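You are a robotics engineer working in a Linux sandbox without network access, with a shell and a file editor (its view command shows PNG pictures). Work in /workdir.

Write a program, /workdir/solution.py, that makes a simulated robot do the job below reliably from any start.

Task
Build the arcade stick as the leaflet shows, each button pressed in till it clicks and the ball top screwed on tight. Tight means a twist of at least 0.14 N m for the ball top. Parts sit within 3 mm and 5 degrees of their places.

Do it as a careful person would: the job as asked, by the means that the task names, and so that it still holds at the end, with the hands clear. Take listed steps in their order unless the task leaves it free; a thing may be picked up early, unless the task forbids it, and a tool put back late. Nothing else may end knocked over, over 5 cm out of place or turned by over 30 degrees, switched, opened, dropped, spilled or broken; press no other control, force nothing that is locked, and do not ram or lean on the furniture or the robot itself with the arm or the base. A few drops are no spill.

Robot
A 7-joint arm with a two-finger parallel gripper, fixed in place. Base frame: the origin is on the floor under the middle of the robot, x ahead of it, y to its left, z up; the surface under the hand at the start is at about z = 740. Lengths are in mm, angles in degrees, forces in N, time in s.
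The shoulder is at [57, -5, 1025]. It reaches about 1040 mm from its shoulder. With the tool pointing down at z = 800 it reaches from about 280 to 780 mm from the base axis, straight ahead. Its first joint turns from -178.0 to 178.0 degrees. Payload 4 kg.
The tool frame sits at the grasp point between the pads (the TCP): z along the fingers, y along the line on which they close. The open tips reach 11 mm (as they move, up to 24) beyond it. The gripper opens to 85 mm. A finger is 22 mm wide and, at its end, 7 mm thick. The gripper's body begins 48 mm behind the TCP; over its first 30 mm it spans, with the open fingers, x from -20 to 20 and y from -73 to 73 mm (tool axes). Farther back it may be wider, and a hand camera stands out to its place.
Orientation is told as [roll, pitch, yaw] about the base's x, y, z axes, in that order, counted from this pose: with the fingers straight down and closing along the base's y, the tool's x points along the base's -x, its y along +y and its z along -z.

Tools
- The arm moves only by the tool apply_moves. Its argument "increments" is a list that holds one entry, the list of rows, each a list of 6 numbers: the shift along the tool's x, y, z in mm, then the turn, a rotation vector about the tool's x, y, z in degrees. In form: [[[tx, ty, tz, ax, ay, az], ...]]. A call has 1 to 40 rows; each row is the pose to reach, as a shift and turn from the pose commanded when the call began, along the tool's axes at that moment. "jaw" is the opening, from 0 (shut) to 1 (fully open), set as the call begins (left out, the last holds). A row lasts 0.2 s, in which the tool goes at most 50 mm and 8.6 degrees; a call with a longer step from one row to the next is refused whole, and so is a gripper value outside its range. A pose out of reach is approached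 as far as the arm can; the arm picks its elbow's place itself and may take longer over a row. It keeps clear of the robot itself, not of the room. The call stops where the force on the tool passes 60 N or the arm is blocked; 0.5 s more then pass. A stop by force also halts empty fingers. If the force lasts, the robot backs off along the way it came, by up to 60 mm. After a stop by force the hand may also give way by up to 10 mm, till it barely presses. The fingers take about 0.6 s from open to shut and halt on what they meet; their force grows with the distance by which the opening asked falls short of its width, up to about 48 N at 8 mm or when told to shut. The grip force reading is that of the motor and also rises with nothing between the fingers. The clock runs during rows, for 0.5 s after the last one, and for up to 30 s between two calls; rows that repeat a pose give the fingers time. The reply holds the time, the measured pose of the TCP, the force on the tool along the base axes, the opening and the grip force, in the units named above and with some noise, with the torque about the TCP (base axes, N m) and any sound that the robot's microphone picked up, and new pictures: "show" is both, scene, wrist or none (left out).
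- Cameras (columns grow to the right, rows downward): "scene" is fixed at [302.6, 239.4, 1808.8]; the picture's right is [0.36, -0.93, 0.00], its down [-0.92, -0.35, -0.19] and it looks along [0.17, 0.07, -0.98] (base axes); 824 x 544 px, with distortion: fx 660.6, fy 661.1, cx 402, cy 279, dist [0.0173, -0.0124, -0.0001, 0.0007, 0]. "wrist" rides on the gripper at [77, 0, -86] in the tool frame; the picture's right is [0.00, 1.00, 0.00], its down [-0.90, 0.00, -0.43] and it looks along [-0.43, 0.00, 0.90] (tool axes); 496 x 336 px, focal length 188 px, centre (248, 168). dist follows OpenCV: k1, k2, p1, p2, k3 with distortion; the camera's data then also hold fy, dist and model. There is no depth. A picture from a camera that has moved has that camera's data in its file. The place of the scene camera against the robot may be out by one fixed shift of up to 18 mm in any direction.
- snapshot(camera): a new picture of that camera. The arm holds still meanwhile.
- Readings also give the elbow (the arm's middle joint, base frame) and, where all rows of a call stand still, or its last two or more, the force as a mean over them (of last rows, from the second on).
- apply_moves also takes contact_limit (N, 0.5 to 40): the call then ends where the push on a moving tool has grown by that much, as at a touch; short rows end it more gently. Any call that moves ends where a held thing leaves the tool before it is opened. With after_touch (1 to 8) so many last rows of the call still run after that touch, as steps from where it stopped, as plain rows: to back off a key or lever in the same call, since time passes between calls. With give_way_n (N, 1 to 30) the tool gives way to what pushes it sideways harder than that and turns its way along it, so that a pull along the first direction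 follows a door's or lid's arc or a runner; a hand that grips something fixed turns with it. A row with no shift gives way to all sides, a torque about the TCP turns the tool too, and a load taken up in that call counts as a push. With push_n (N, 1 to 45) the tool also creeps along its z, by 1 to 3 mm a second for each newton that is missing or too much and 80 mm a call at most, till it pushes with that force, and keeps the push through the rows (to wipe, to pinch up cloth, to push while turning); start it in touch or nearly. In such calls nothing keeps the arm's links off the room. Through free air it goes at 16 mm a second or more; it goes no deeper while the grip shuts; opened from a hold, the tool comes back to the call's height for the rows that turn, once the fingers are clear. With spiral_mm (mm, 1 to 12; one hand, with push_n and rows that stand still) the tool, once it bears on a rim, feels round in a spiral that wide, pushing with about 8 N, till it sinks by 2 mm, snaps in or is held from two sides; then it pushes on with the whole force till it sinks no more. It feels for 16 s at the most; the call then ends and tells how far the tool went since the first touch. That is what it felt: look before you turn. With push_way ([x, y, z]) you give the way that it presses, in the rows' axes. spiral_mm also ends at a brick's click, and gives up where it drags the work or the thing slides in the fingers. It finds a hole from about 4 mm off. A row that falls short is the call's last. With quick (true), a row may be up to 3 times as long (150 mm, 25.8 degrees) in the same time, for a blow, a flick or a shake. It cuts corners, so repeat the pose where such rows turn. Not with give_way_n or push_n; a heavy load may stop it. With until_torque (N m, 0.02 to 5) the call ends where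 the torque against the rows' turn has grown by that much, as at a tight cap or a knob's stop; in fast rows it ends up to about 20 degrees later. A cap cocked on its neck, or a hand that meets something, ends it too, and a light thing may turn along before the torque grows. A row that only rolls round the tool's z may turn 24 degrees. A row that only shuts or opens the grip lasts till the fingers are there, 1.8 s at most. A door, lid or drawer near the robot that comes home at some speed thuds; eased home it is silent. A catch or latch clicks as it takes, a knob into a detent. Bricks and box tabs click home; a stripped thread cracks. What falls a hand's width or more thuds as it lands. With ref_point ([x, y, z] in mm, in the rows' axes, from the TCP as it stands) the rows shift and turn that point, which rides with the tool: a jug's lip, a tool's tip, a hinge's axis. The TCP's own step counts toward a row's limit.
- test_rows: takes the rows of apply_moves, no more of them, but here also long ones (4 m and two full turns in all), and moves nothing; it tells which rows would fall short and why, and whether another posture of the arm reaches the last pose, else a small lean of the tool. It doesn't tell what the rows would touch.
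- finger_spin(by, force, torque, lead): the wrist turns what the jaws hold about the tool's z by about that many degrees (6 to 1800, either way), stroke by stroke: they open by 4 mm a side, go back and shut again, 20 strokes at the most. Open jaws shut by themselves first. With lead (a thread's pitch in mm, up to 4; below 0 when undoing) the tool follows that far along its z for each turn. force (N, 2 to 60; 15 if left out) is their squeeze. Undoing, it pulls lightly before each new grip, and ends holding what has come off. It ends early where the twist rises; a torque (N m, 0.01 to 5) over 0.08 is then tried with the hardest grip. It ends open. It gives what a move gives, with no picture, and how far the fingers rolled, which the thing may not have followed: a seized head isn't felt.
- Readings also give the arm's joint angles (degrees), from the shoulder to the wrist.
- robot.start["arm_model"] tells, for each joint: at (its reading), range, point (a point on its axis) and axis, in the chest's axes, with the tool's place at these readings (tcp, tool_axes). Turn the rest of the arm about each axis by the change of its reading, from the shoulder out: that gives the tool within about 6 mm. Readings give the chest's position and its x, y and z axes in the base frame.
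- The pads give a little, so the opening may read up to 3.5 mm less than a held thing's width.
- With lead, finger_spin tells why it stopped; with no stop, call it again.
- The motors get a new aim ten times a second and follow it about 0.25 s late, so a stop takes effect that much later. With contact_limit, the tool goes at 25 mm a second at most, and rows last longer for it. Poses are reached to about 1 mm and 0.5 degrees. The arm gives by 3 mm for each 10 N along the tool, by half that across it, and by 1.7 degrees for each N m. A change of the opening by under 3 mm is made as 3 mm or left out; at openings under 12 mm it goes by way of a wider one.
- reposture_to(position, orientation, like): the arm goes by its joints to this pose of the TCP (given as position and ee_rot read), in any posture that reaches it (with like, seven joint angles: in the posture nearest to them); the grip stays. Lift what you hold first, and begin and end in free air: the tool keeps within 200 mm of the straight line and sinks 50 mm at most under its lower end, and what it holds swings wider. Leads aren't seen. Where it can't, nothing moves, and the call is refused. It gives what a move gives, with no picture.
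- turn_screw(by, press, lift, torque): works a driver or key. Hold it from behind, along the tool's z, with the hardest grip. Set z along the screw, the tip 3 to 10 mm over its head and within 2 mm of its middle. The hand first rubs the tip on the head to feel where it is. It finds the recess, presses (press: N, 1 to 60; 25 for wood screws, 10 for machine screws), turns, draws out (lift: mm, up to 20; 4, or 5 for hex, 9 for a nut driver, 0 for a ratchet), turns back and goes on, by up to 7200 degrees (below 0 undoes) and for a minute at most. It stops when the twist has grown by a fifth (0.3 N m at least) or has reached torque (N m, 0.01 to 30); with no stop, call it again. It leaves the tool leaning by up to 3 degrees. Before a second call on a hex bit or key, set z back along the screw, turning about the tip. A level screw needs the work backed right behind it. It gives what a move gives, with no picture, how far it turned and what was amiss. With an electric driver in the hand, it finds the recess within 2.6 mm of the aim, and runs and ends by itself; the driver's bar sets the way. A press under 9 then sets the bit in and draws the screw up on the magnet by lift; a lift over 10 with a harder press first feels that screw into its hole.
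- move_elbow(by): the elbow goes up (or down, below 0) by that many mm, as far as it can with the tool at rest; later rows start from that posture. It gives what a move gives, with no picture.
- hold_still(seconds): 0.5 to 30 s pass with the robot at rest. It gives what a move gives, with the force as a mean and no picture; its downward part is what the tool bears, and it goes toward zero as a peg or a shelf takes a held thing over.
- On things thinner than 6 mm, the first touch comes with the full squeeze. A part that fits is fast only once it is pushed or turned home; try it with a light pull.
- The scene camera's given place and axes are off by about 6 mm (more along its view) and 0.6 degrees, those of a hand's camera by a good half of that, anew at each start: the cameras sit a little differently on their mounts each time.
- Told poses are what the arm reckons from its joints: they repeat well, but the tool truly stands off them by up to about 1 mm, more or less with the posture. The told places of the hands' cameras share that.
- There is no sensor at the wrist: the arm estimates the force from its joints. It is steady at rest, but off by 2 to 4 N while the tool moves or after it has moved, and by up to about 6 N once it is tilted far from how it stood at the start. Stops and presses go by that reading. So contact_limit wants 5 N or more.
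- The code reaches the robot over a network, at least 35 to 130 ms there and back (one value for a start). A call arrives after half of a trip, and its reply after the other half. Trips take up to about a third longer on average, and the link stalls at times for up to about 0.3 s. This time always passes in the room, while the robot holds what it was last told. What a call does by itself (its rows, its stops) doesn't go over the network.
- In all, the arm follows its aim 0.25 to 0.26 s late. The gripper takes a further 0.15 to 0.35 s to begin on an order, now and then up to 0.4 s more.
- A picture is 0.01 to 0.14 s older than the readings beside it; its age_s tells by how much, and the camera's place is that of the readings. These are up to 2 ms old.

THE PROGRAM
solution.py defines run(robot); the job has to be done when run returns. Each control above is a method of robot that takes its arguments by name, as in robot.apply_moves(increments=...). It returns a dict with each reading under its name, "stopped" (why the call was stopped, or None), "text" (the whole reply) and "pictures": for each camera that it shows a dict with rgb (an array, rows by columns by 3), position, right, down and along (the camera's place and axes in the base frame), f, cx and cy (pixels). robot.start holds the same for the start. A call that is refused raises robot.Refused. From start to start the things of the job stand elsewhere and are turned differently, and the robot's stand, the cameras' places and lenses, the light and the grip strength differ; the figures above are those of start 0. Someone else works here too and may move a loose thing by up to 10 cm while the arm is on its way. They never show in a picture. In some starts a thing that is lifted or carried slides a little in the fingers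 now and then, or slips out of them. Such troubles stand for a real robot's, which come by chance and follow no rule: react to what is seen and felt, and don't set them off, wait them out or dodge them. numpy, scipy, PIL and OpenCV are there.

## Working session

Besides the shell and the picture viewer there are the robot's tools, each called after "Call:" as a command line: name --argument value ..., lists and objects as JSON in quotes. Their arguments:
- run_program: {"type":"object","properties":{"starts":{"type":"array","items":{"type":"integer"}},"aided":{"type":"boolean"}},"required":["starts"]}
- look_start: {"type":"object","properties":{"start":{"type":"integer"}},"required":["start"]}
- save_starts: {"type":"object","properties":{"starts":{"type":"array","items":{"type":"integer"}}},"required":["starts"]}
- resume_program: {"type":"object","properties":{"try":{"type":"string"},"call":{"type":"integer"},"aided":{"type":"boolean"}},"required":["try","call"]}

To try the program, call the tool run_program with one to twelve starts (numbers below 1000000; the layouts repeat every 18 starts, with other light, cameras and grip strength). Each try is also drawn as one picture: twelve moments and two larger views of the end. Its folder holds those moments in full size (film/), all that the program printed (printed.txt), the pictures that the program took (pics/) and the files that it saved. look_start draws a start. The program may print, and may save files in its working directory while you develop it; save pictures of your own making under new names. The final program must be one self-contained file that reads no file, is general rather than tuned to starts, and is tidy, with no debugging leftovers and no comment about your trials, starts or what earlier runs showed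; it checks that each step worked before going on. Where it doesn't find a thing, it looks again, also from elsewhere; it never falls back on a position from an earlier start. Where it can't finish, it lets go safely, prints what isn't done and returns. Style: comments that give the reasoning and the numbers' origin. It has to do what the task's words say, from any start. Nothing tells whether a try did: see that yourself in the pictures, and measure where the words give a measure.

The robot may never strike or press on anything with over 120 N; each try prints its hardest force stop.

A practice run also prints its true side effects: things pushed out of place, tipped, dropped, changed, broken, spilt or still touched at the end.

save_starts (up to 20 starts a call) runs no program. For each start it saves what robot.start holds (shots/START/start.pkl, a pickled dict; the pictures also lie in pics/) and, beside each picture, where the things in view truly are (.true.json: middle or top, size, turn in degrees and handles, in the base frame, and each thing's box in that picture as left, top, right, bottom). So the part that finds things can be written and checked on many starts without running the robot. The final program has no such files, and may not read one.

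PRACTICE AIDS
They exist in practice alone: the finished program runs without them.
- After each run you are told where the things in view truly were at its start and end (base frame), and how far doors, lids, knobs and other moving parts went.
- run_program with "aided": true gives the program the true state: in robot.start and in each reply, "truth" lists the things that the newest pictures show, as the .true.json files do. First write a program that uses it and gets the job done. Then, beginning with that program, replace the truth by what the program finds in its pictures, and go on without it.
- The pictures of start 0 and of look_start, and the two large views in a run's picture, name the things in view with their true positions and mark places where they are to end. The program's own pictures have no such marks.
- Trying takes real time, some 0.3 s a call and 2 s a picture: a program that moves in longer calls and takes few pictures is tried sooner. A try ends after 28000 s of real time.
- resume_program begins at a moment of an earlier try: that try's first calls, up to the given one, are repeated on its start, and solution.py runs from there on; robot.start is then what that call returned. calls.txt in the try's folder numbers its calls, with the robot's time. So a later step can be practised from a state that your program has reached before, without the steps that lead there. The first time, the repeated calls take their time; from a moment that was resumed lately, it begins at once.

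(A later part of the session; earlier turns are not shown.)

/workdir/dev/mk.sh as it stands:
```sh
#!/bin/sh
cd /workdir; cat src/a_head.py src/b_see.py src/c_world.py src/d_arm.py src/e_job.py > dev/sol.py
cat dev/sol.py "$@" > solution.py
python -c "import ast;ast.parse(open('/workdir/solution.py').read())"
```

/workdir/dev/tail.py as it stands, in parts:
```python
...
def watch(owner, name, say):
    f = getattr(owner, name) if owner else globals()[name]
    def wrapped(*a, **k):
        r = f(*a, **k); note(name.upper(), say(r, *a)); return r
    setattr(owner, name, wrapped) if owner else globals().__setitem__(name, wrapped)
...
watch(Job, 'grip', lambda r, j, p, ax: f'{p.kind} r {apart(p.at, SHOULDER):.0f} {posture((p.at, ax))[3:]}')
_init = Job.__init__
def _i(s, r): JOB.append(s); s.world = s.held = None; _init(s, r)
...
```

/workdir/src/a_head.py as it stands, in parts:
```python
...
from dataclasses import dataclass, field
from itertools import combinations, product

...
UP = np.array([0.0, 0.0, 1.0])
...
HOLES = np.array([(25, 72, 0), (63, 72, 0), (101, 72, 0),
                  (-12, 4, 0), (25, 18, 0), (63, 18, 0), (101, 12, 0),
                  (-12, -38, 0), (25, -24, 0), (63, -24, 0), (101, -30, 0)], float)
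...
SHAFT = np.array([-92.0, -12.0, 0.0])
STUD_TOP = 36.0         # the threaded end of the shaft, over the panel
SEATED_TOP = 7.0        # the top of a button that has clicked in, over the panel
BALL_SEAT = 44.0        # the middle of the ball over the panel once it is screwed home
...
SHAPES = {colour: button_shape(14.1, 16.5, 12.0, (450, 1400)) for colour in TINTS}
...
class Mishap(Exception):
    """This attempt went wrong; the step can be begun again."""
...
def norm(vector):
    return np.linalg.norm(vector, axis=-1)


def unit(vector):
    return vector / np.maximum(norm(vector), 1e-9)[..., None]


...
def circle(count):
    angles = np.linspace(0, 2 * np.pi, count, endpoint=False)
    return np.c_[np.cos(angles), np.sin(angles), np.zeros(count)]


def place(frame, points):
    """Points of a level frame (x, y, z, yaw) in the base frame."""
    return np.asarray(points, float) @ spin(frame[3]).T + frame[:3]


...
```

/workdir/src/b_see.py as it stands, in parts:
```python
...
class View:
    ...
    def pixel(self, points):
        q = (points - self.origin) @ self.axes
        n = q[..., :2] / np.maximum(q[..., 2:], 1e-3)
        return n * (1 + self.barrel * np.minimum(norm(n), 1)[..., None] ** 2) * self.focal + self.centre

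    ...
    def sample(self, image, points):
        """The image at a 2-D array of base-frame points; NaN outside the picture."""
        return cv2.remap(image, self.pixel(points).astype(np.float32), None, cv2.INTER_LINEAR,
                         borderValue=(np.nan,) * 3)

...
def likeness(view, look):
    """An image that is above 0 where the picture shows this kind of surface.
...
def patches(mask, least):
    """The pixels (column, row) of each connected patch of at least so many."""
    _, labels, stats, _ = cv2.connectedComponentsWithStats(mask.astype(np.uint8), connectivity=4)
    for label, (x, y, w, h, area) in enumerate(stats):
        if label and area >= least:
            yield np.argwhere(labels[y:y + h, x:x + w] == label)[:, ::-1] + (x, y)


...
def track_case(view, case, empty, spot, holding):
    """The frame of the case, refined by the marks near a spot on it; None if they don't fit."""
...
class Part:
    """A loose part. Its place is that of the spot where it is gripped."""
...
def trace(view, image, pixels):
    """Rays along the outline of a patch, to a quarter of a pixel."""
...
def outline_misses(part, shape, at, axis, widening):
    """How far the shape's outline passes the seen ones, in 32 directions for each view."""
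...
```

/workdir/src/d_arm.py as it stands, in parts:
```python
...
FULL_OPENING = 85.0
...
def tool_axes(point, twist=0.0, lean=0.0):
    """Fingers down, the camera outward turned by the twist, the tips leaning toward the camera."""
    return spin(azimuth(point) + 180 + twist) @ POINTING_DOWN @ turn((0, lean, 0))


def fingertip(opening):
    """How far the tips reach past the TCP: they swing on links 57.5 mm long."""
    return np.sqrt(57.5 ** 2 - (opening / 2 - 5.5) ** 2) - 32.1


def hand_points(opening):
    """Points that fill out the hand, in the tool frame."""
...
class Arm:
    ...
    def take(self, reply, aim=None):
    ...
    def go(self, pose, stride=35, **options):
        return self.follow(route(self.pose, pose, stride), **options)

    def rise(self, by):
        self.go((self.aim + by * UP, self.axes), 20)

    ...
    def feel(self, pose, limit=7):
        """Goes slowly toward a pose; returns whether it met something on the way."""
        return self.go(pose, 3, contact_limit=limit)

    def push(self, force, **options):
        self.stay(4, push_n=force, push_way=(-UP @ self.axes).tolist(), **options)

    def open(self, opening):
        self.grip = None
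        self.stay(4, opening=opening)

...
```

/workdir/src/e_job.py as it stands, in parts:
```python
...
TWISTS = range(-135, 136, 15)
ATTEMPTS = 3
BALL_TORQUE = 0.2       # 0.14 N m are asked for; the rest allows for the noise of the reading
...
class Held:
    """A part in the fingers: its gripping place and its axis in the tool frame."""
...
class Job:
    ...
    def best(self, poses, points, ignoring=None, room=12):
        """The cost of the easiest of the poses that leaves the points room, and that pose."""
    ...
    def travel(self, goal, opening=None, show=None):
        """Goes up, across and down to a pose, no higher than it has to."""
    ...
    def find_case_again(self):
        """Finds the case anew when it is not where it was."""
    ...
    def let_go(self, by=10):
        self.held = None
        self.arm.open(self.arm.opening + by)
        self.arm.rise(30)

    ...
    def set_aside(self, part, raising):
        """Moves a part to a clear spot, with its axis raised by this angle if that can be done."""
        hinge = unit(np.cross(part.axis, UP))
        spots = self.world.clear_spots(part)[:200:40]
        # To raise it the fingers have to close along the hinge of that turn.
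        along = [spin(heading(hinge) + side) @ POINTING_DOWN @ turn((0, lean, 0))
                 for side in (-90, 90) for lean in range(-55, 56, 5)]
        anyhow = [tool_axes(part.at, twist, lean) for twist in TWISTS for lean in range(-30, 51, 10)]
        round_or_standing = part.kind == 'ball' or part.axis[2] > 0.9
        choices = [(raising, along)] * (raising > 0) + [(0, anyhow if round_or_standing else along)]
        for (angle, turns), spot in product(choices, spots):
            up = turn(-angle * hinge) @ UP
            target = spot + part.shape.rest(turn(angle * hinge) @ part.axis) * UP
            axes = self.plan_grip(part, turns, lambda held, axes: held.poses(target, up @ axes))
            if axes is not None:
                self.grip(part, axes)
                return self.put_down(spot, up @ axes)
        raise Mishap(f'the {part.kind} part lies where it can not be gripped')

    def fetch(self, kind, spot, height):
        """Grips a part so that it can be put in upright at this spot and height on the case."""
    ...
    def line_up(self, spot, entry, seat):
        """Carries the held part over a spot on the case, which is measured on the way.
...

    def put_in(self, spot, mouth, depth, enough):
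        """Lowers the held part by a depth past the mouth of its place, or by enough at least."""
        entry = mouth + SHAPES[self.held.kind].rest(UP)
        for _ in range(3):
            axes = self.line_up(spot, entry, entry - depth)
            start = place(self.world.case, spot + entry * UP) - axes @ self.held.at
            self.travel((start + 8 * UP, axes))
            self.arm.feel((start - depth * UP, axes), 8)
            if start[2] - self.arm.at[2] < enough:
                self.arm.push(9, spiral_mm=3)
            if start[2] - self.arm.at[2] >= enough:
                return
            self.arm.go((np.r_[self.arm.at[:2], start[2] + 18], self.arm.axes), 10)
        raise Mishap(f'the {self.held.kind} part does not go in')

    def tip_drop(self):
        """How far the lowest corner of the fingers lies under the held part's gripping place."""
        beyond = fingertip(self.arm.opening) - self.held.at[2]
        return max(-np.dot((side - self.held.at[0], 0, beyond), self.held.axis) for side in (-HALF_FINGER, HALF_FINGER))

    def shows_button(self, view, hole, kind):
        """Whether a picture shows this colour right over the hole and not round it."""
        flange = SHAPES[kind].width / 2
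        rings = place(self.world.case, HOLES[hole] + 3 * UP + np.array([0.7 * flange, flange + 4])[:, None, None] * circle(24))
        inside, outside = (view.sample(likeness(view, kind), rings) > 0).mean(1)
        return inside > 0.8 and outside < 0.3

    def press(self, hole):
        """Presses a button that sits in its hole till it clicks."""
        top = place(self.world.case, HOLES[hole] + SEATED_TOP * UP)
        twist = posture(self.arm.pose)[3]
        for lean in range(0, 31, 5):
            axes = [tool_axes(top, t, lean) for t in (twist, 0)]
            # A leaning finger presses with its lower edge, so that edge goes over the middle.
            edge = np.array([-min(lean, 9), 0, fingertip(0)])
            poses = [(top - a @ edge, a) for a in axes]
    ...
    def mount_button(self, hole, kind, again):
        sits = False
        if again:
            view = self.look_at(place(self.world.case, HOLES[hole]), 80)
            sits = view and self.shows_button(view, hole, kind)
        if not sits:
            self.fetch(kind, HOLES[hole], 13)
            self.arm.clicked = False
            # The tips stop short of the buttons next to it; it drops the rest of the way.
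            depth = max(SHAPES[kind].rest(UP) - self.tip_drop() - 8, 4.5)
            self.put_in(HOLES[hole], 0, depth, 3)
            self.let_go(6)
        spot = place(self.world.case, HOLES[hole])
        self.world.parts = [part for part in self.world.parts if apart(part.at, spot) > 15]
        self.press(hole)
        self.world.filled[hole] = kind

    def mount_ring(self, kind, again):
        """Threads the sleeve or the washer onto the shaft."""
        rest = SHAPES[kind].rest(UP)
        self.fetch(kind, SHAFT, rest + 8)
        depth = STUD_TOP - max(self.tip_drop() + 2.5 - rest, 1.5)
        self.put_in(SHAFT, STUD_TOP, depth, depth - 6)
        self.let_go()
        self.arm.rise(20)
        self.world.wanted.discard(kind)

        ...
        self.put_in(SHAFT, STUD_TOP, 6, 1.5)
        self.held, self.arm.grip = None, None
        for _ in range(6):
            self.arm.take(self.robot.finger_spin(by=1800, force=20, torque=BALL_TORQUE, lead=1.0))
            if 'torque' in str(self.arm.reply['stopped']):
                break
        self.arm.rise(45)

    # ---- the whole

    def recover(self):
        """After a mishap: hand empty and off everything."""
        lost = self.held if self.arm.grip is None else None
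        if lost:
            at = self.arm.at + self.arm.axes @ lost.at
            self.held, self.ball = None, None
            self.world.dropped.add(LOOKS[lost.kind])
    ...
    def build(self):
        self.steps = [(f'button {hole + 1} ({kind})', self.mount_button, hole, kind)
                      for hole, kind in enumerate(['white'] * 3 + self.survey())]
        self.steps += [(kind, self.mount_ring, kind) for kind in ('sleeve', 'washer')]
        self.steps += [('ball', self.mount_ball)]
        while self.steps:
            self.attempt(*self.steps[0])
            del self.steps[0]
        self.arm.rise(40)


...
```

View /tmp/a.png

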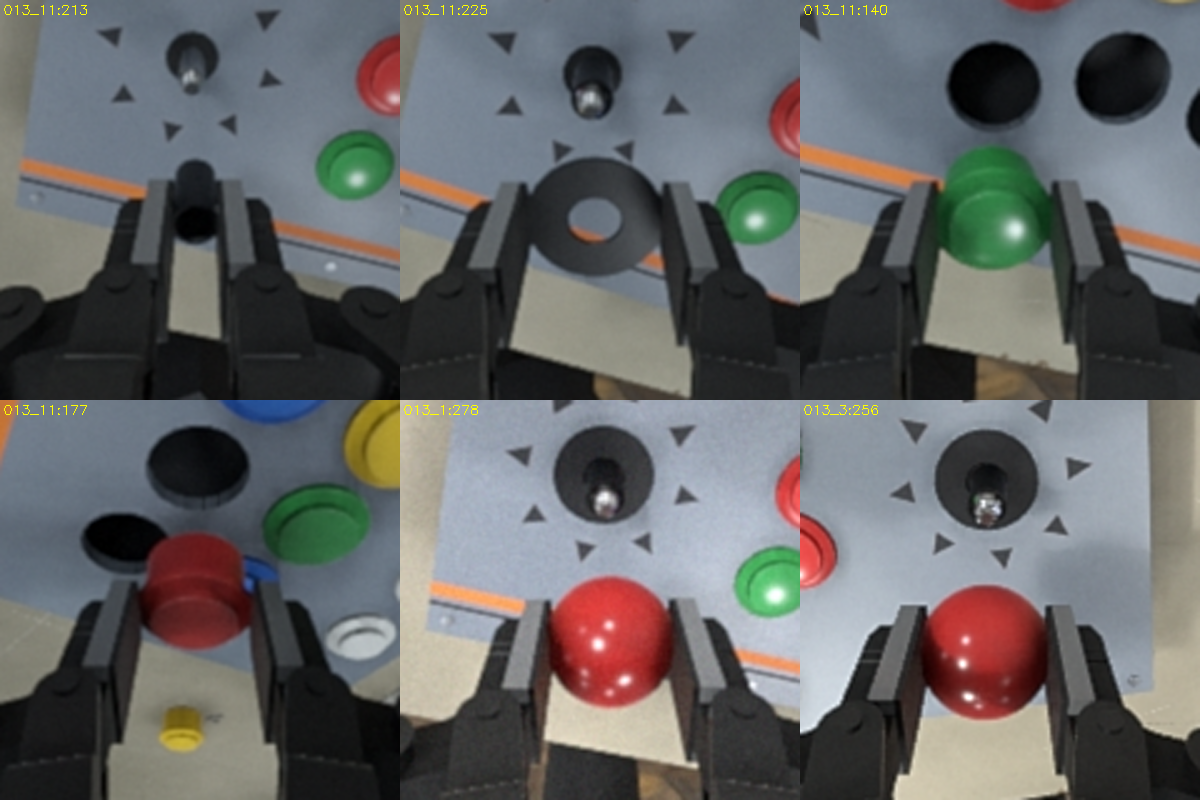

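```bash
cd /workdir; python - <<'E'
s=open('src/a_head.py').read()
s=s.replace("from itertools import combinations, product","from itertools import product")
s=s.replace('''SEATED_TOP = 7.0 ''','''SLEEVE_TOP = 26.0       # the top of the sleeve on the shaft
SEATED_TOP = 7.0 ''')
open('src/a_head.py','w').write(s)

s=open('src/b_see.py').read()
s+='''def shows_button(view, case, hole, kind):
    """Whether a picture shows this colour right over the hole and not round it."""
    flange = SHAPES[kind].width / 2
    rings = [HOLES[hole] + 3 * UP + radius * circle(24) for radius in (0.7 * flange, flange + 3.5)]
    inside, outside = (view.sample(likeness(view, kind), place(case, rings)) > 0).mean(1)
    return inside > 0.8 and outside < 0.4


def sleeve_width(view, case):
    """How wide the black on the shaft is, in a slanting view that has the panel behind it."""
    foot = place(case, SHAFT)
    side = unit(np.cross(foot - view.origin, UP))
    across = np.arange(-11, 11.1, 0.5)[:, None] * side
    blue = view.sample(view.rgb[..., 2], foot + np.array([across + z * UP for z in range(19, 24)]))
    return 22.5 * (blue < 0.5 * np.percentile(blue, 85)).mean()


def washer_share(view, case):
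    """How much of the place of the washer's rim looks unlike the panel round it."""
    rings = [SHAFT + 2 * UP + radius * circle(48) for radius in (16, 23)]
    rim, panel = view.sample(view.tone, place(case, rings))
    a, b, light = (rim - np.median(panel, 0)).T
    return ((abs(light) > 0.3) | (a - b > 0.12)).mean()


'''
open('src/b_see.py','w').write(s)

s=open('src/e_job.py').read()
s=s.replace("choices = [(raising, along)] * (raising > 0) + [(0, anyhow if round_or_standing else along)]","choices = [(raising, along)] if raising else []\n        choices.append((0, anyhow if round_or_standing else along))")
a=s.index('    def put_in'); b=s.index('    def tip_drop')
s=s[:a]+'''    def put_in(self, spot, mouth, depth, enough):
        """Lowers the held part by a depth past the mouth of its place, or by enough at least."""
        entry = mouth + SHAPES[self.held.kind].rest(UP)
        for _ in range(3):
            axes = self.line_up(spot, entry, entry - depth)
            start = place(self.world.case, spot + entry * UP) - axes @ self.held.at
            self.travel((start + 8 * UP, axes))
            caught = np.inf
            while self.arm.at[2] < caught - 1.5:        # for as long as it gets on
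                self.arm.feel((np.r_[self.arm.aim[:2], start[2] - depth], axes), 8)
                if start[2] - self.arm.at[2] >= enough:
                    return
                caught = self.arm.at[2]
                self.arm.push(9, spiral_mm=4)
            self.arm.go((np.r_[self.arm.aim[:2], start[2] + 18], self.arm.axes), 10)
        raise Mishap(f'the {self.held.kind} part does not go in')

'''+s[b:]
a=s.index('    def shows_button'); b=s.index('    def press')
s=s[:a]+s[b:]
s=s.replace("self.shows_button(view, hole, kind)","shows_button(view, self.world.case, hole, kind)")
a=s.index('    def mount_ring'); b=s.index('    # ---- the whole')
s=s[:a]+'''    def look_at_shaft(self):
        """A slanting view of the shaft, with the case measured in it."""
        for _ in range(3):
            foot = place(self.world.case, SHAFT)
            poses = [(foot + 62 * UP + 45 * unit(axes[:, 0] * (1, 1, 0)), axes)
                     for axes in (tool_axes(foot, twist, -12) for twist in TWISTS)]
            _, pose = self.best(poses, hand_points(FULL_OPENING))
            if pose is not None:
                self.travel(pose, FULL_OPENING, 'wrist')
                view = self.view()
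                case = track_case(view, self.world.case, [], SHAFT, False)
                if case is not None:
                    self.world.case = case
                    return view
            self.find_case_again()
        raise Mishap('the shaft can not be looked at')

    def on_shaft(self, kind):
        view = self.look_at_shaft()
        if kind == 'sleeve':        # it is 12.7 mm wide, the bare shaft 9 and not black
            return sleeve_width(view, self.world.case) > 10
        return washer_share(view, self.world.case) > 0.85

    def slide_down(self):
        """Pushes down whatever hangs on the sleeve, with a finger on either side of it."""
        foot, opening = place(self.world.case, SHAFT), 20
        poses = Held('washer', fingertip(opening) * UP, -UP).poses(foot + 5 * UP)
        _, pose = self.best(poses, hand_points(opening))
        if pose is not None:
            self.travel((pose[0] + (STUD_TOP + 15) * UP, pose[1]), opening)
            self.arm.feel((pose[0] - 3 * UP, pose[1]))
            self.arm.rise(STUD_TOP + 15)

    def thread_on(self, kind, past):
        """Fetches the sleeve or the washer and lets it go on the shaft, under this height."""
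        rest = SHAPES[kind].rest(UP)
        self.world.wanted.add(kind)
        self.fetch(kind, SHAFT, rest + 8)
        depth = STUD_TOP - max(self.tip_drop() + 2.5 - rest, 1.5)
        self.put_in(SHAFT, STUD_TOP, depth, STUD_TOP - past)
        self.let_go()

    def mount_sleeve(self, again):
        if not (again and self.on_shaft('sleeve')):
            self.thread_on('sleeve', 12)
            if not self.on_shaft('sleeve'):
                raise Mishap('the sleeve is not on the shaft')
        self.world.wanted.discard('sleeve')

    def mount_washer(self, again):
        if again:
            self.slide_down()
            self.mount_sleeve(again)        # a jammed washer can draw the sleeve off
        if not (again and self.on_shaft('washer')):
            self.thread_on('washer', SLEEVE_TOP - 4)
            if not self.on_shaft('washer'):
                raise Mishap('the washer does not lie flat round the shaft')
        self.world.wanted.discard('washer')

    def ball_height(self):
        """How high the ball's middle is over the panel; None if it is not on the shaft."""
        view, foot = self.look_at_shaft(), place(self.world.case, SHAFT)
        image, guess = likeness(view, 'red'), foot + (BALL_SEAT + 3) * UP
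        for pixels in patches(image > 0, 400):
            if norm(pixels.mean(0) - view.pixel(guess)) < 15:
                ball = Part('red', guess, 0, [(view.origin, trace(view, image, pixels))], 'ball')
                return least_squares(lambda x: outline_misses(ball, ball.shape, foot + x[0] * UP, UP, x[1]),
                                     [BALL_SEAT, 0], loss='soft_l1', f_scale=0.4).x[0]
        return None

    def mount_ball(self, again):
        height = self.ball_height() if again else None
        if height is None:
            self.fetch('ball', SHAFT, BALL_SEAT + 5)
            self.put_in(SHAFT, STUD_TOP, 6, 1.5)
            self.held, self.arm.grip, self.ball = None, None, None
        else:
            width = SHAPES['ball'].width
            ball = Held('ball', (fingertip(width) - SHAPES['ball'].bite) * UP, -UP)
            at, axes = self.best(ball.poses(place(self.world.case, SHAFT + height * UP)), hand_points(width))[1]
            self.travel((at + 35 * UP, axes), width + 14)
            self.arm.feel((at, axes))
        # The thread has a pitch of 1 mm and takes six turns; a call does about two.
        for _ in range(6):
            self.arm.take(self.robot.finger_spin(by=1800, force=20, torque=BALL_TORQUE, lead=1.0))
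            if 'torque' in str(self.arm.reply['stopped']):
                break
        else:
            raise Mishap('the ball does not get tight')
        self.arm.rise(45)
        height = self.ball_height()
        if height is None or height > BALL_SEAT + 2.5:
            raise Mishap('the ball is not screwed home')

'''+s[b:]
s=s.replace('''        self.steps += [(kind, self.mount_ring, kind) for kind in ('sleeve', 'washer')]
        self.steps += [('ball', self.mount_ball)]
''','''        self.steps += [('sleeve', self.mount_sleeve), ('washer', self.mount_washer), ('ball', self.mount_ball)]
''')
s=s.replace("ATTEMPTS = 3","ATTEMPTS = 4")
open('src/e_job.py','w').write(s)

s=open('dev/tail.py').read()
s=s.replace("_init = Job.__init__","""watch(None, 'sleeve_width', lambda r, *a: f'{r:.1f}')
watch(None, 'washer_share', lambda r, *a: f'{r:.2f}')
watch(None, 'shows_button', lambda r, *a: f'{r} {a[2:]}')
watch(Job, 'ball_height', lambda r, *a: f'{r}')
_init = Job.__init__""")
s=s.replace("[-900:]","[-500:]")
open('dev/tail.py','w').write(s)
E
sh dev/mk.sh dev/tail.py
```

```text
(no output)
```

Call:
run_program --starts '[11,14,2,4,5,6,7,8,9,10,12,13]' --aided true

```text
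start 11: the program ran to its end; ended at 796 s after 344 calls; force stops 0; side effects: none; picture: runs/014_start11/film.png
truly, at the start (base frame, mm): arcade stick case middle [360.0, 389.0, 784.0], turned -45.0 degrees; shaft sleeve middle [232.0, 518.0, 753.0], turned -111.0 degrees; dust washer middle [217.0, 685.0, 762.0], turned -6.0 degrees; red button middle [532.0, 192.0, 752.0], turned 74.0 degrees; yellow button middle [597.0, 315.0, 752.0], turned -82.0 degrees; green button middle [648.0, 11.0, 752.0], turned 164.0 degrees; blue button middle [691.0, 168.0, 752.0], turned -7.0 degrees; green button middle [472.0, 107.0, 752.0], turned 23.0 degrees; blue button middle [348.0, 187.0, 752.0], turned -20.0 degrees; red button middle [598.0, 59.0, 752.0], turned -6.0 degrees; yellow button middle [641.0, 243.0, 752.0], turned -164.0 degrees; white button middle [272.0, 255.0, 752.0], turned 83.0 degrees; white button middle [44.0, 657.0, 752.0], turned -52.0 degrees; white button middle [135.0, 560.0, 752.0], turned -175.0 degrees; ball top middle [129.0, 765.0, 756.0], turned 31.0 degrees; peg block middle [217.0, 685.0, 752.0], turned -6.0 degrees
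truly, at the end (base frame, mm): arcade stick case middle [360.0, 389.0, 784.0], turned -45.0 degrees; shaft sleeve middle [287.0, 445.0, 805.0], turned 175.0 degrees; dust washer middle [217.0, 685.0, 762.0], turned -6.0 degrees; red button middle [355.0, 400.0, 787.0], turned 111.0 degrees; yellow button middle [391.0, 384.0, 787.0], turned -113.0 degrees; green button middle [325.0, 371.0, 787.0], turned -141.0 degrees; blue button middle [361.0, 354.0, 787.0], turned -18.0 degrees; green button middle [418.0, 357.0, 787.0], turned -13.0 degrees; blue button middle [440.0, 326.0, 787.0], turned 50.0 degrees; red button middle [388.0, 328.0, 787.0], turned -10.0 degrees; yellow button middle [411.0, 296.0, 787.0], turned -128.0 degrees; white button middle [429.0, 422.0, 787.0], turned 79.0 degrees; white button middle [483.0, 369.0, 787.0], turned -153.0 degrees; white button middle [456.0, 395.0, 787.0], turned 77.0 degrees; ball top middle [129.0, 765.0, 756.0], turned 31.0 degrees
216 sleeve: the sleeve is not on the shaft
262 sleeve: no sleeve part is to be seen
304 sleeve: no sleeve part is to be seen
344 sleeve: no sleeve part is to be seen
344 Not finished: sleeve failed 4 times

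start 14: the program ran to its end; ended at 1042 s after 456 calls; force stops 0; side effects: none; picture: runs/014_start14/film.png
truly, at the start (base frame, mm): arcade stick case middle [396.0, 424.0, 784.0], turned -45.0 degrees; shaft sleeve middle [107.0, 665.0, 753.0], turned 27.0 degrees; dust washer middle [235.0, 672.0, 762.0], turned -56.0 degrees; red button middle [464.0, 157.0, 752.0], turned -128.0 degrees; yellow button middle [284.0, 312.0, 752.0], turned 179.0 degrees; green button middle [728.0, 371.0, 752.0], turned -169.0 degrees; blue button middle [348.0, 256.0, 752.0], turned 109.0 degrees; green button middle [565.0, 293.0, 752.0], turned 58.0 degrees; blue button middle [669.0, 420.0, 752.0], turned -111.0 degrees; red button middle [702.0, 120.0, 752.0], turned 154.0 degrees; yellow button middle [632.0, 268.0, 752.0], turned -128.0 degrees; white button middle [152.0, 551.0, 752.0], turned 179.0 degrees; white button middle [233.0, 374.0, 752.0], turned 126.0 degrees; white button middle [135.0, 483.0, 752.0], turned 43.0 degrees; ball top middle [229.0, 841.0, 756.0], turned 128.0 degrees; peg block middle [235.0, 672.0, 752.0], turned -56.0 degrees
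truly, at the end (base frame, mm): arcade stick case middle [396.0, 424.0, 784.0], turned -45.0 degrees; shaft sleeve middle [107.0, 665.0, 753.0], turned 27.0 degrees; dust washer middle [235.0, 672.0, 762.0], turned -56.0 degrees; red button middle [570.0, 160.0, 752.0], turned 104.0 degrees; yellow button middle [426.0, 419.0, 787.0], turned 132.0 degrees; green button middle [360.0, 406.0, 787.0], turned -145.0 degrees; blue button middle [476.0, 362.0, 787.0], turned 164.0 degrees; green button middle [453.0, 393.0, 787.0], turned 11.0 degrees; blue button middle [397.0, 390.0, 787.0], turned -144.0 degrees; red button middle [390.0, 436.0, 787.0], turned -170.0 degrees; yellow button middle [632.0, 268.0, 752.0], turned -128.0 degrees; white button middle [491.0, 431.0, 787.0], turned 82.0 degrees; white button middle [464.0, 458.0, 787.0], turned 107.0 degrees; white button middle [518.0, 404.0, 787.0], turned -7.0 degrees; ball top middle [229.0, 841.0, 756.0], turned 128.0 degrees
29 button 2 (white): the white part is no longer where it was
81 button 4 (red): the part slipped out of the fingers
87 button 4 (red): the red part is no longer where it was
194 button 10 (red): the red part is no longer where it was
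284 button 10 (red): the red part could not be made ready
370 button 10 (red): the red part could not be made ready
456 button 10 (red): the red part could not be made ready
456 Not finished: button 10 (red) failed 4 times

start 2: the program ran to its end; ended at 787 s after 343 calls; force stops 0; side effects: none; picture: runs/014_start2/film.png
truly, at the start (base frame, mm): arcade stick case middle [396.0, 424.0, 784.0], turned -45.0 degrees; shaft sleeve middle [336.0, 680.0, 753.0], turned 63.0 degrees; dust washer middle [224.0, 656.0, 762.0], turned -57.0 degrees; red button middle [590.0, 181.0, 752.0], turned 6.0 degrees; yellow button middle [717.0, 305.0, 752.0], turned -6.0 degrees; green button middle [627.0, 389.0, 752.0], turned 152.0 degrees; blue button middle [499.0, 530.0, 752.0], turned -158.0 degrees; green button middle [520.0, 202.0, 752.0], turned -92.0 degrees; blue button middle [735.0, 234.0, 752.0], turned 69.0 degrees; red button middle [601.0, 321.0, 752.0], turned 8.0 degrees; yellow button middle [494.0, 101.0, 752.0], turned -139.0 degrees; white button middle [342.0, 273.0, 752.0], turned -165.0 degrees; white button middle [291.0, 322.0, 752.0], turned 108.0 degrees; white button middle [66.0, 543.0, 752.0], turned 172.0 degrees; ball top middle [119.0, 730.0, 757.0], turned -35.0 degrees; peg block middle [224.0, 656.0, 752.0], turned -57.0 degrees
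truly, at the end (base frame, mm): arcade stick case middle [396.0, 424.0, 784.0], turned -45.0 degrees; shaft sleeve middle [323.0, 481.0, 805.0], turned 54.0 degrees; dust washer middle [224.0, 656.0, 762.0], turned -57.0 degrees; red button middle [423.0, 363.0, 787.0], turned -10.0 degrees; yellow button middle [426.0, 420.0, 787.0], turned -65.0 degrees; green button middle [453.0, 393.0, 787.0], turned 101.0 degrees; blue button middle [397.0, 390.0, 787.0], turned 158.0 degrees; green button middle [361.0, 406.0, 787.0], turned -57.0 degrees; blue button middle [476.0, 362.0, 787.0], turned 150.0 degrees; red button middle [390.0, 436.0, 787.0], turned 21.0 degrees; yellow button middle [446.0, 332.0, 787.0], turned 118.0 degrees; white button middle [491.0, 431.0, 787.0], turned -103.0 degrees; white button middle [464.0, 458.0, 787.0], turned 79.0 degrees; white button middle [518.0, 404.0, 787.0], turned 30.0 degrees; ball top middle [119.0, 730.0, 757.0], turned -35.0 degrees; leaflet middle [556.0, 736.0, 873.0], turned -38.0 degrees
17 button 1 (white): the part slipped out of the fingers
53 button 2 (white): there is no button in the hole
74 button 3 (white): the part slipped out of the fingers
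161 button 7 (blue): there is no button in the hole
261 sleeve: the fingers missed the sleeve part
272 sleeve: the fingers missed the sleeve part
288 sleeve: the sleeve is not on the shaft
343 sleeve: no sleeve part is to be seen
343 Not finished: sleeve failed 4 times

start 4: the program ran to its end; ended at 789 s after 275 calls; force stops 0; side effects: none; picture: runs/014_start4/film.png
truly, at the start (base frame, mm): arcade stick case middle [502.0, 389.0, 784.0], turned -45.0 degrees; shaft sleeve middle [140.0, 570.0, 753.0], turned 104.0 degrees; dust washer middle [318.0, 615.0, 762.0], turned -45.0 degrees; red button middle [598.0, 187.0, 752.0], turned -36.0 degrees; yellow button middle [668.0, 237.0, 752.0], turned -28.0 degrees; green button middle [819.0, 185.0, 752.0], turned 74.0 degrees; blue button middle [359.0, 328.0, 752.0], turned -163.0 degrees; green button middle [796.0, 125.0, 752.0], turned -147.0 degrees; blue button middle [602.0, 77.0, 752.0], turned 134.0 degrees; red button middle [753.0, 32.0, 752.0], turned -127.0 degrees; yellow button middle [680.0, 136.0, 752.0], turned 8.0 degrees; white button middle [638.0, 482.0, 752.0], turned 45.0 degrees; white button middle [443.0, 624.0, 752.0], turned -81.0 degrees; white button middle [198.0, 593.0, 752.0], turned -144.0 degrees; ball top middle [314.0, 535.0, 757.0], turned -48.0 degrees; peg block middle [318.0, 615.0, 752.0], turned -45.0 degrees
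truly, at the end (base frame, mm): arcade stick case middle [502.0, 388.0, 784.0], turned -45.0 degrees; shaft sleeve middle [428.0, 445.0, 805.0], turned 70.0 degrees; dust washer middle [429.0, 444.0, 793.0], turned -68.0 degrees; red button middle [496.0, 399.0, 787.0], turned 2.0 degrees; yellow button middle [532.0, 383.0, 787.0], turned -50.0 degrees; green button middle [559.0, 356.0, 787.0], turned 45.0 degrees; blue button middle [582.0, 325.0, 787.0], turned 119.0 degrees; green button middle [466.0, 370.0, 787.0], turned -109.0 degrees; blue button middle [503.0, 353.0, 787.0], turned 133.0 degrees; red button middle [529.0, 327.0, 787.0], turned -41.0 degrees; yellow button middle [552.0, 296.0, 787.0], turned 131.0 degrees; white button middle [570.0, 421.0, 787.0], turned 55.0 degrees; white button middle [597.0, 395.0, 787.0], turned -156.0 degrees; white button middle [624.0, 368.0, 787.0], turned 123.0 degrees; ball top middle [428.0, 445.0, 836.0], turned -47.0 degrees; peg block middle [318.0, 615.0, 752.0], turned -45.0 degrees
131 button 7 (blue): there is no button in the hole
226 sleeve: the fingers missed the sleeve part
275 The arcade stick is built.

start 5: the program ran to its end; ended at 775 s after 344 calls; force stops 0; side effects: none; picture: runs/014_start5/film.png
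truly, at the start (base frame, mm): arcade stick case middle [409.0, 369.0, 784.0], turned 139.0 degrees; shaft sleeve middle [296.0, 701.0, 753.0], turned 143.0 degrees; dust washer middle [283.0, 651.0, 762.0], turned -45.0 degrees; red button middle [669.0, 199.0, 752.0], turned 134.0 degrees; yellow button middle [616.0, 411.0, 752.0], turned -91.0 degrees; green button middle [538.0, 516.0, 752.0], turned 60.0 degrees; blue button middle [790.0, 363.0, 752.0], turned 160.0 degrees; green button middle [857.0, 192.0, 752.0], turned -80.0 degrees; blue button middle [592.0, 238.0, 752.0], turned 66.0 degrees; red button middle [555.0, 185.0, 752.0], turned 116.0 degrees; yellow button middle [615.0, 158.0, 752.0], turned 153.0 degrees; white button middle [268.0, 826.0, 752.0], turned 126.0 degrees; white button middle [156.0, 640.0, 752.0], turned -60.0 degrees; white button middle [197.0, 583.0, 752.0], turned 166.0 degrees; ball top middle [291.0, 556.0, 757.0], turned -46.0 degrees
truly, at the end (base frame, mm): arcade stick case middle [409.0, 369.0, 784.0], turned 139.0 degrees; shaft sleeve middle [486.0, 317.0, 805.0], turned 116.0 degrees; dust washer middle [283.0, 651.0, 762.0], turned -45.0 degrees; red button middle [377.0, 429.0, 787.0], turned 147.0 degrees; yellow button middle [378.0, 372.0, 787.0], turned -125.0 degrees; green button middle [349.0, 398.0, 787.0], turned 124.0 degrees; blue button middle [406.0, 404.0, 787.0], turned 146.0 degrees; green button middle [443.0, 390.0, 787.0], turned -22.0 degrees; blue button middle [325.0, 427.0, 787.0], turned 147.0 degrees; red button middle [415.0, 358.0, 787.0], turned 141.0 degrees; yellow button middle [353.0, 459.0, 787.0], turned -132.0 degrees; white button middle [285.0, 382.0, 787.0],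 turned -144.0 degrees; white button middle [314.0, 357.0, 787.0], turned -32.0 degrees; white button middle [342.0, 332.0, 787.0], turned 133.0 degrees; ball top middle [291.0, 556.0, 757.0], turned -46.0 degrees
232 sleeve: the sleeve is not on the shaft
280 sleeve: no sleeve part is to be seen
309 sleeve: no sleeve part is to be seen
344 sleeve: no sleeve part is to be seen
344 Not finished: sleeve failed 4 times

start 6: the program ran to its end; ended at 811 s after 281 calls; force stops 0; side effects: none; picture: runs/014_start6/film.png
truly, at the start (base frame, mm): arcade stick case middle [546.0, 337.0, 784.0], turned 31.0 degrees; shaft sleeve middle [171.0, 512.0, 753.0], turned 98.0 degrees; dust washer middle [352.0, 539.0, 762.0], turned -51.0 degrees; red button middle [788.0, 337.0, 752.0], turned -27.0 degrees; yellow button middle [741.0, 195.0, 752.0], turned 128.0 degrees; green button middle [822.0, 220.0, 752.0], turned 70.0 degrees; blue button middle [704.0, 105.0, 752.0], turned -56.0 degrees; green button middle [555.0, 91.0, 752.0], turned 124.0 degrees; blue button middle [773.0, 141.0, 752.0], turned -41.0 degrees; red button middle [625.0, 144.0, 752.0], turned 83.0 degrees; yellow button middle [763.0, 60.0, 752.0], turned 72.0 degrees; white button middle [392.0, 656.0, 752.0], turned -70.0 degrees; white button middle [535.0, 572.0, 752.0], turned -74.0 degrees; white button middle [250.0, 423.0, 752.0], turned 16.0 degrees; ball top middle [196.0, 565.0, 757.0], turned -143.0 degrees; peg block middle [352.0, 539.0, 752.0], turned -51.0 degrees
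truly, at the end (base frame, mm): arcade stick case middle [465.0, 354.0, 784.0], turned 33.0 degrees; shaft sleeve middle [394.0, 294.0, 805.0], turned 109.0 degrees; dust washer middle [393.0, 294.0, 793.0], turned -74.0 degrees; red button middle [531.0, 368.0, 787.0], turned 8.0 degrees; yellow button middle [476.0, 382.0, 787.0], turned 157.0 degrees; green button middle [476.0, 315.0, 787.0], turned 144.0 degrees; green button middle [508.0, 403.0, 787.0], turned 127.0 degrees; blue button middle [499.0, 347.0, 787.0], turned 38.0 degrees; red button middle [453.0, 350.0, 787.0], turned 106.0 degrees; white button middle [511.0, 469.0, 787.0], turned -90.0 degrees; white button middle [447.0, 428.0, 787.0], turned -80.0 degrees; white button middle [479.0, 448.0, 787.0], turned -3.0 degrees; ball top middle [394.0, 294.0, 836.0], turned -169.0 degrees; peg block middle [352.0, 539.0, 752.0], turned -51.0 degrees; leaflet middle [782.0, 574.0, 873.0], turned -39.0 degrees
223 sleeve: the fingers missed the sleeve part
236 sleeve: the fingers missed the sleeve part
281 The arcade stick is built.

start 7: the program ran to its end; ended at 770 s after 272 calls; force stops 0; side effects: none; picture: runs/014_start7/film.png
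truly, at the start (base frame, mm): arcade stick case middle [396.0, 354.0, 784.0], turned -45.0 degrees; shaft sleeve middle [547.0, 393.0, 753.0], turned -120.0 degrees; dust washer middle [244.0, 643.0, 762.0], turned -49.0 degrees; red button middle [630.0, 202.0, 752.0], turned 74.0 degrees; yellow button middle [561.0, 90.0, 752.0], turned -5.0 degrees; green button middle [324.0, 195.0, 752.0], turned 130.0 degrees; blue button middle [457.0, 97.0, 752.0], turned 65.0 degrees; green button middle [220.0, 303.0, 752.0], turned 98.0 degrees; blue button middle [503.0, 186.0, 752.0], turned -137.0 degrees; red button middle [367.0, 146.0, 752.0], turned -29.0 degrees; yellow button middle [652.0, 389.0, 752.0], turned 106.0 degrees; white button middle [168.0, 462.0, 752.0], turned -53.0 degrees; white button middle [102.0, 450.0, 752.0], turned -12.0 degrees; white button middle [467.0, 564.0, 752.0], turned 139.0 degrees; ball top middle [46.0, 535.0, 757.0], turned 134.0 degrees
truly, at the end (base frame, mm): arcade stick case middle [395.0, 354.0, 784.0], turned -45.0 degrees; shaft sleeve middle [322.0, 410.0, 805.0], turned -75.0 degrees; dust washer middle [321.0, 410.0, 793.0], turned -71.0 degrees; red button middle [423.0, 292.0, 787.0], turned 83.0 degrees; yellow button middle [446.0, 261.0, 787.0], turned -104.0 degrees; green button middle [360.0, 335.0, 787.0], turned 128.0 degrees; blue button middle [396.0, 319.0, 787.0], turned 70.0 degrees; green button middle [453.0, 322.0, 787.0], turned 11.0 degrees; blue button middle [475.0, 291.0, 787.0], turned -145.0 degrees; red button middle [390.0, 365.0, 787.0], turned -11.0 degrees; yellow button middle [426.0, 349.0, 787.0], turned 100.0 degrees; white button middle [491.0, 360.0, 787.0], turned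 -149.0 degrees; white button middle [518.0, 334.0, 787.0], turned -107.0 degrees; white button middle [464.0, 387.0, 787.0], turned 122.0 degrees; ball top middle [322.0, 410.0, 836.0], turned 100.0 degrees; peg block middle [244.0, 643.0, 752.0], turned -49.0 degrees
164 button 9 (blue): the place on the case could not be measured
272 The arcade stick is built.

start 8: the program ran to its end; ended at 817 s after 289 calls; force stops 0; side effects: none; picture: runs/014_start8/film.png
truly, at the start (base frame, mm): arcade stick case middle [480.0, -80.0, 784.0], turned -90.0 degrees; shaft sleeve middle [596.0, 129.0, 753.0], turned 23.0 degrees; dust washer middle [473.0, 187.0, 762.0], turned -79.0 degrees; red button middle [556.0, -388.0, 752.0], turned -153.0 degrees; yellow button middle [394.0, -386.0, 752.0], turned -160.0 degrees; green button middle [330.0, -417.0, 752.0], turned 160.0 degrees; blue button middle [357.0, -502.0, 752.0], turned 114.0 degrees; green button middle [474.0, -295.0, 752.0], turned -71.0 degrees; blue button middle [482.0, -472.0, 752.0], turned 37.0 degrees; red button middle [624.0, -149.0, 752.0], turned -104.0 degrees; yellow button middle [335.0, -188.0, 752.0], turned 107.0 degrees; white button middle [649.0, -50.0, 752.0], turned -19.0 degrees; white button middle [688.0, 195.0, 752.0], turned -60.0 degrees; white button middle [351.0, 252.0, 752.0], turned 104.0 degrees; ball top middle [325.0, 137.0, 757.0], turned -101.0 degrees; peg block middle [473.0, 187.0, 752.0], turned -79.0 degrees
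truly, at the end (base frame, mm): arcade stick case middle [480.0, -80.0, 784.0], turned -90.0 degrees; shaft sleeve middle [467.0, 12.0, 805.0], turned 9.0 degrees; dust washer middle [468.0, 13.0, 793.0], turned -104.0 degrees; red button middle [456.0, -143.0, 787.0], turned 171.0 degrees; yellow button middle [450.0, -181.0, 787.0], turned 107.0 degrees; green button middle [442.0, -68.0, 787.0], turned -151.0 degrees; blue button middle [456.0, -105.0, 787.0], turned 137.0 degrees; green button middle [498.0, -143.0, 787.0], turned -112.0 degrees; blue button middle [492.0, -181.0, 787.0], turned 0.0 degrees; red button middle [484.0, -68.0, 787.0], turned -125.0 degrees; yellow button middle [498.0, -105.0, 787.0], turned 80.0 degrees; white button middle [552.0, -105.0, 787.0], turned -26.0 degrees; white button middle [552.0, -143.0, 787.0], turned -138.0 degrees; white button middle [552.0, -181.0, 787.0], turned 21.0 degrees; ball top middle [468.0, 12.0, 836.0], turned -123.0 degrees; peg block middle [473.0, 187.0, 752.0], turned -79.0 degrees
144 button 8 (green): the place on the case could not be measured
289 The arcade stick is built.

start 9: the program ran to its end; ended at 893 s after 322 calls; force stops 0; side effects: none; picture: runs/014_start9/film.png
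truly, at the start (base frame, mm): arcade stick case middle [436.0, 380.0, 784.0], turned 53.0 degrees; shaft sleeve middle [208.0, 577.0, 753.0], turned -70.0 degrees; dust washer middle [212.0, 690.0, 762.0], turned -34.0 degrees; red button middle [611.0, 320.0, 752.0], turned 139.0 degrees; yellow button middle [722.0, 241.0, 752.0], turned 62.0 degrees; green button middle [637.0, 58.0, 752.0], turned -115.0 degrees; blue button middle [531.0, 159.0, 752.0], turned -48.0 degrees; green button middle [568.0, 215.0, 752.0], turned -59.0 degrees; blue button middle [473.0, 191.0, 752.0], turned -135.0 degrees; red button middle [644.0, 203.0, 752.0], turned 134.0 degrees; yellow button middle [584.0, 139.0, 752.0], turned 127.0 degrees; white button middle [368.0, 537.0, 752.0], turned -99.0 degrees; white button middle [84.0, 599.0, 752.0], turned 136.0 degrees; white button middle [435.0, 720.0, 752.0], turned 166.0 degrees; ball top middle [65.0, 671.0, 757.0], turned -130.0 degrees
truly, at the end (base frame, mm): arcade stick case middle [479.0, 461.0, 784.0], turned 53.0 degrees; shaft sleeve middle [434.0, 380.0, 805.0], turned -100.0 degrees; dust washer middle [433.0, 380.0, 793.0], turned -65.0 degrees; red button middle [469.0, 453.0, 787.0], turned 161.0 degrees; yellow button middle [479.0, 491.0, 787.0], turned 87.0 degrees; green button middle [502.0, 428.0, 787.0], turned -119.0 degrees; blue button middle [513.0, 466.0, 787.0], turned 48.0 degrees; green button middle [502.0, 522.0, 787.0], turned -36.0 degrees; red button middle [536.0, 497.0, 787.0], turned -151.0 degrees; white button middle [436.0, 524.0, 787.0], turned -169.0 degrees; white button middle [481.0, 585.0, 787.0], turned 104.0 degrees; white button middle [459.0, 554.0, 787.0],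 turned 163.0 degrees; ball top middle [434.0, 380.0, 836.0], turned -162.0 degrees; leaflet middle [728.0, 598.0, 873.0], turned -37.0 degrees; peg block middle [212.0, 690.0, 752.0], turned -34.0 degrees
48 button 2 (white): there is no button in the hole
89 button 4 (red): there is no button in the hole
200 button 10 (red): there is no button in the hole
205 button 10 (red): there is no button in the hole
226 button 11 (yellow): there is no button in the hole
248 sleeve: the sleeve is not on the shaft
289 sleeve: no sleeve part is to be seen
322 The arcade stick is built.

start 10: the program ran to its end; ended at 825 s after 277 calls; force stops 0; side effects: none; picture: runs/014_start10/film.png
truly, at the start (base frame, mm): arcade stick case middle [474.0, 456.0, 784.0], turned -166.0 degrees; shaft sleeve middle [145.0, 691.0, 753.0], turned 61.0 degrees; dust washer middle [369.0, 740.0, 762.0], turned -49.0 degrees; red button middle [862.0, 284.0, 752.0], turned -69.0 degrees; yellow button middle [771.0, 161.0, 752.0], turned 176.0 degrees; green button middle [769.0, 471.0, 752.0], turned 40.0 degrees; blue button middle [711.0, 76.0, 752.0], turned 46.0 degrees; green button middle [791.0, 363.0, 752.0], turned -5.0 degrees; blue button middle [571.0, 226.0, 752.0], turned 50.0 degrees; red button middle [652.0, 122.0, 752.0], turned 2.0 degrees; yellow button middle [685.0, 373.0, 752.0], turned -159.0 degrees; white button middle [248.0, 667.0, 752.0], turned 43.0 degrees; white button middle [162.0, 774.0, 752.0], turned -99.0 degrees; white button middle [314.0, 595.0, 752.0], turned 92.0 degrees; ball top middle [236.0, 518.0, 757.0], turned -163.0 degrees
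truly, at the end (base frame, mm): arcade stick case middle [474.0, 456.0, 784.0], turned -166.0 degrees; shaft sleeve middle [560.0, 490.0, 805.0], turned 7.0 degrees; dust washer middle [560.0, 490.0, 793.0], turned -67.0 degrees; red button middle [408.0, 464.0, 787.0], turned -85.0 degrees; yellow button middle [369.0, 461.0, 787.0], turned 139.0 degrees; green button middle [418.0, 423.0, 787.0], turned 85.0 degrees; blue button middle [444.0, 473.0, 787.0], turned 108.0 degrees; green button middle [477.0, 496.0, 787.0], turned 26.0 degrees; blue button middle [380.0, 420.0, 787.0], turned 55.0 degrees; red button middle [487.0, 455.0, 787.0], turned 34.0 degrees; yellow button middle [455.0, 433.0, 787.0], turned -118.0 degrees; white button middle [431.0, 371.0, 787.0], turned 4.0 degrees; white button middle [394.0, 362.0, 787.0], turned -151.0 degrees; white button middle [468.0, 380.0, 787.0], turned 66.0 degrees; ball top middle [561.0, 491.0, 836.0], turned 176.0 degrees; leaflet middle [753.0, 709.0, 873.0], turned -44.0 degrees
244 sleeve: the sleeve is not on the shaft
277 The arcade stick is built.

start 12: the program ran to its end; ended at 876 s after 311 calls; force stops 0; side effects: none; picture: runs/014_start12/film.png
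truly, at the start (base frame, mm): arcade stick case middle [496.0, 366.0, 784.0], turned -63.0 degrees; shaft sleeve middle [169.0, 622.0, 753.0], turned 143.0 degrees; dust washer middle [290.0, 606.0, 762.0], turned -30.0 degrees; red button middle [845.0, 191.0, 752.0], turned 149.0 degrees; yellow button middle [599.0, 155.0, 752.0], turned 43.0 degrees; green button middle [730.0, 247.0, 752.0], turned -149.0 degrees; blue button middle [862.0, 95.0, 752.0], turned 70.0 degrees; green button middle [648.0, 51.0, 752.0], turned -108.0 degrees; blue button middle [854.0, 301.0, 752.0], turned 40.0 degrees; red button middle [770.0, 140.0, 752.0], turned -94.0 degrees; yellow button middle [646.0, 200.0, 752.0], turned 136.0 degrees; white button middle [458.0, 771.0, 752.0], turned 0.0 degrees; white button middle [230.0, 736.0, 752.0], turned 48.0 degrees; white button middle [448.0, 621.0, 752.0], turned -100.0 degrees; ball top middle [396.0, 660.0, 757.0], turned 169.0 degrees
truly, at the end (base frame, mm): arcade stick case middle [496.0, 366.0, 784.0], turned -63.0 degrees; shaft sleeve middle [444.0, 442.0, 805.0], turned 146.0 degrees; dust washer middle [444.0, 442.0, 793.0], turned -54.0 degrees; red button middle [503.0, 299.0, 787.0], turned -148.0 degrees; yellow button middle [515.0, 262.0, 787.0], turned 118.0 degrees; green button middle [540.0, 318.0, 787.0], turned -70.0 degrees; blue button middle [486.0, 333.0, 787.0], turned 50.0 degrees; green button middle [456.0, 359.0, 787.0], turned -65.0 degrees; blue button middle [552.0, 281.0, 787.0], turned 141.0 degrees; red button middle [494.0, 378.0, 787.0], turned -62.0 degrees; yellow button middle [523.0, 352.0, 787.0], turned 95.0 degrees; white button middle [588.0, 342.0, 787.0], turned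 87.0 degrees; white button middle [606.0, 309.0, 787.0], turned -54.0 degrees; white button middle [571.0, 376.0, 787.0], turned -125.0 degrees; ball top middle [443.0, 442.0, 836.0], turned 164.0 degrees; peg block middle [290.0, 606.0, 752.0], turned -30.0 degrees
169 button 8 (green): the part slipped out of the fingers
311 The arcade stick is built.

start 13: the program ran to its end; ended at 242 s after 111 calls; force stops 0; side effects: as case is still touched; picture: runs/014_start13/film.png
truly, at the start (base frame, mm): arcade stick case middle [502.0, 460.0, 784.0], turned -45.0 degrees; shaft sleeve middle [177.0, 685.0, 753.0], turned -153.0 degrees; dust washer middle [314.0, 672.0, 762.0], turned -47.0 degrees; red button middle [678.0, 136.0, 752.0], turned -170.0 degrees; yellow button middle [612.0, 584.0, 752.0], turned 15.0 degrees; green button middle [490.0, 253.0, 752.0], turned 95.0 degrees; blue button middle [702.0, 72.0, 752.0], turned 49.0 degrees; green button middle [789.0, 315.0, 752.0], turned 146.0 degrees; blue button middle [670.0, 338.0, 752.0], turned 101.0 degrees; red button middle [574.0, 187.0, 752.0], turned 130.0 degrees; yellow button middle [662.0, 513.0, 752.0], turned -30.0 degrees; white button middle [543.0, 648.0, 752.0], turned -170.0 degrees; white button middle [422.0, 695.0, 752.0], turned 177.0 degrees; white button middle [304.0, 557.0, 752.0], turned 174.0 degrees; ball top middle [344.0, 757.0, 757.0], turned 128.0 degrees
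truly, at the end (base frame, mm): arcade stick case middle [502.0, 460.0, 784.0], turned -45.0 degrees; shaft sleeve middle [177.0, 685.0, 753.0], turned -153.0 degrees; dust washer middle [314.0, 672.0, 762.0], turned -47.0 degrees; red button middle [678.0, 136.0, 752.0], turned -170.0 degrees; yellow button middle [612.0, 584.0, 752.0], turned 15.0 degrees; blue button middle [702.0, 72.0, 752.0], turned 49.0 degrees; green button middle [789.0, 315.0, 752.0], turned 146.0 degrees; blue button middle [670.0, 338.0, 752.0], turned 101.0 degrees; red button middle [496.0, 471.0, 787.0], turned 156.0 degrees; yellow button middle [662.0, 513.0, 752.0], turned -30.0 degrees; white button middle [570.0, 493.0, 787.0], turned -179.0 degrees; white button middle [624.0, 439.0, 787.0], turned 102.0 degrees; white button middle [597.0, 466.0, 787.0], turned 67.0 degrees; ball top middle [344.0, 757.0, 757.0], turned 128.0 degrees; leaflet middle [812.0, 627.0, 873.0], turned -38.0 degrees; peg block middle [314.0, 672.0, 752.0], turned -47.0 degrees
59 button 3 (white): there is no button in the hole
64 button 3 (white): there is no button in the hole
93 button 5 (yellow): the fingers met something on the way down to the yellow part
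99 button 5 (yellow): the fingers met something on the way down to the yellow part
105 button 5 (yellow): the fingers met something on the way down to the yellow part
111 button 5 (yellow): the fingers met something on the way down to the yellow part
111 Not finished: button 5 (yellow) failed 4 times
```

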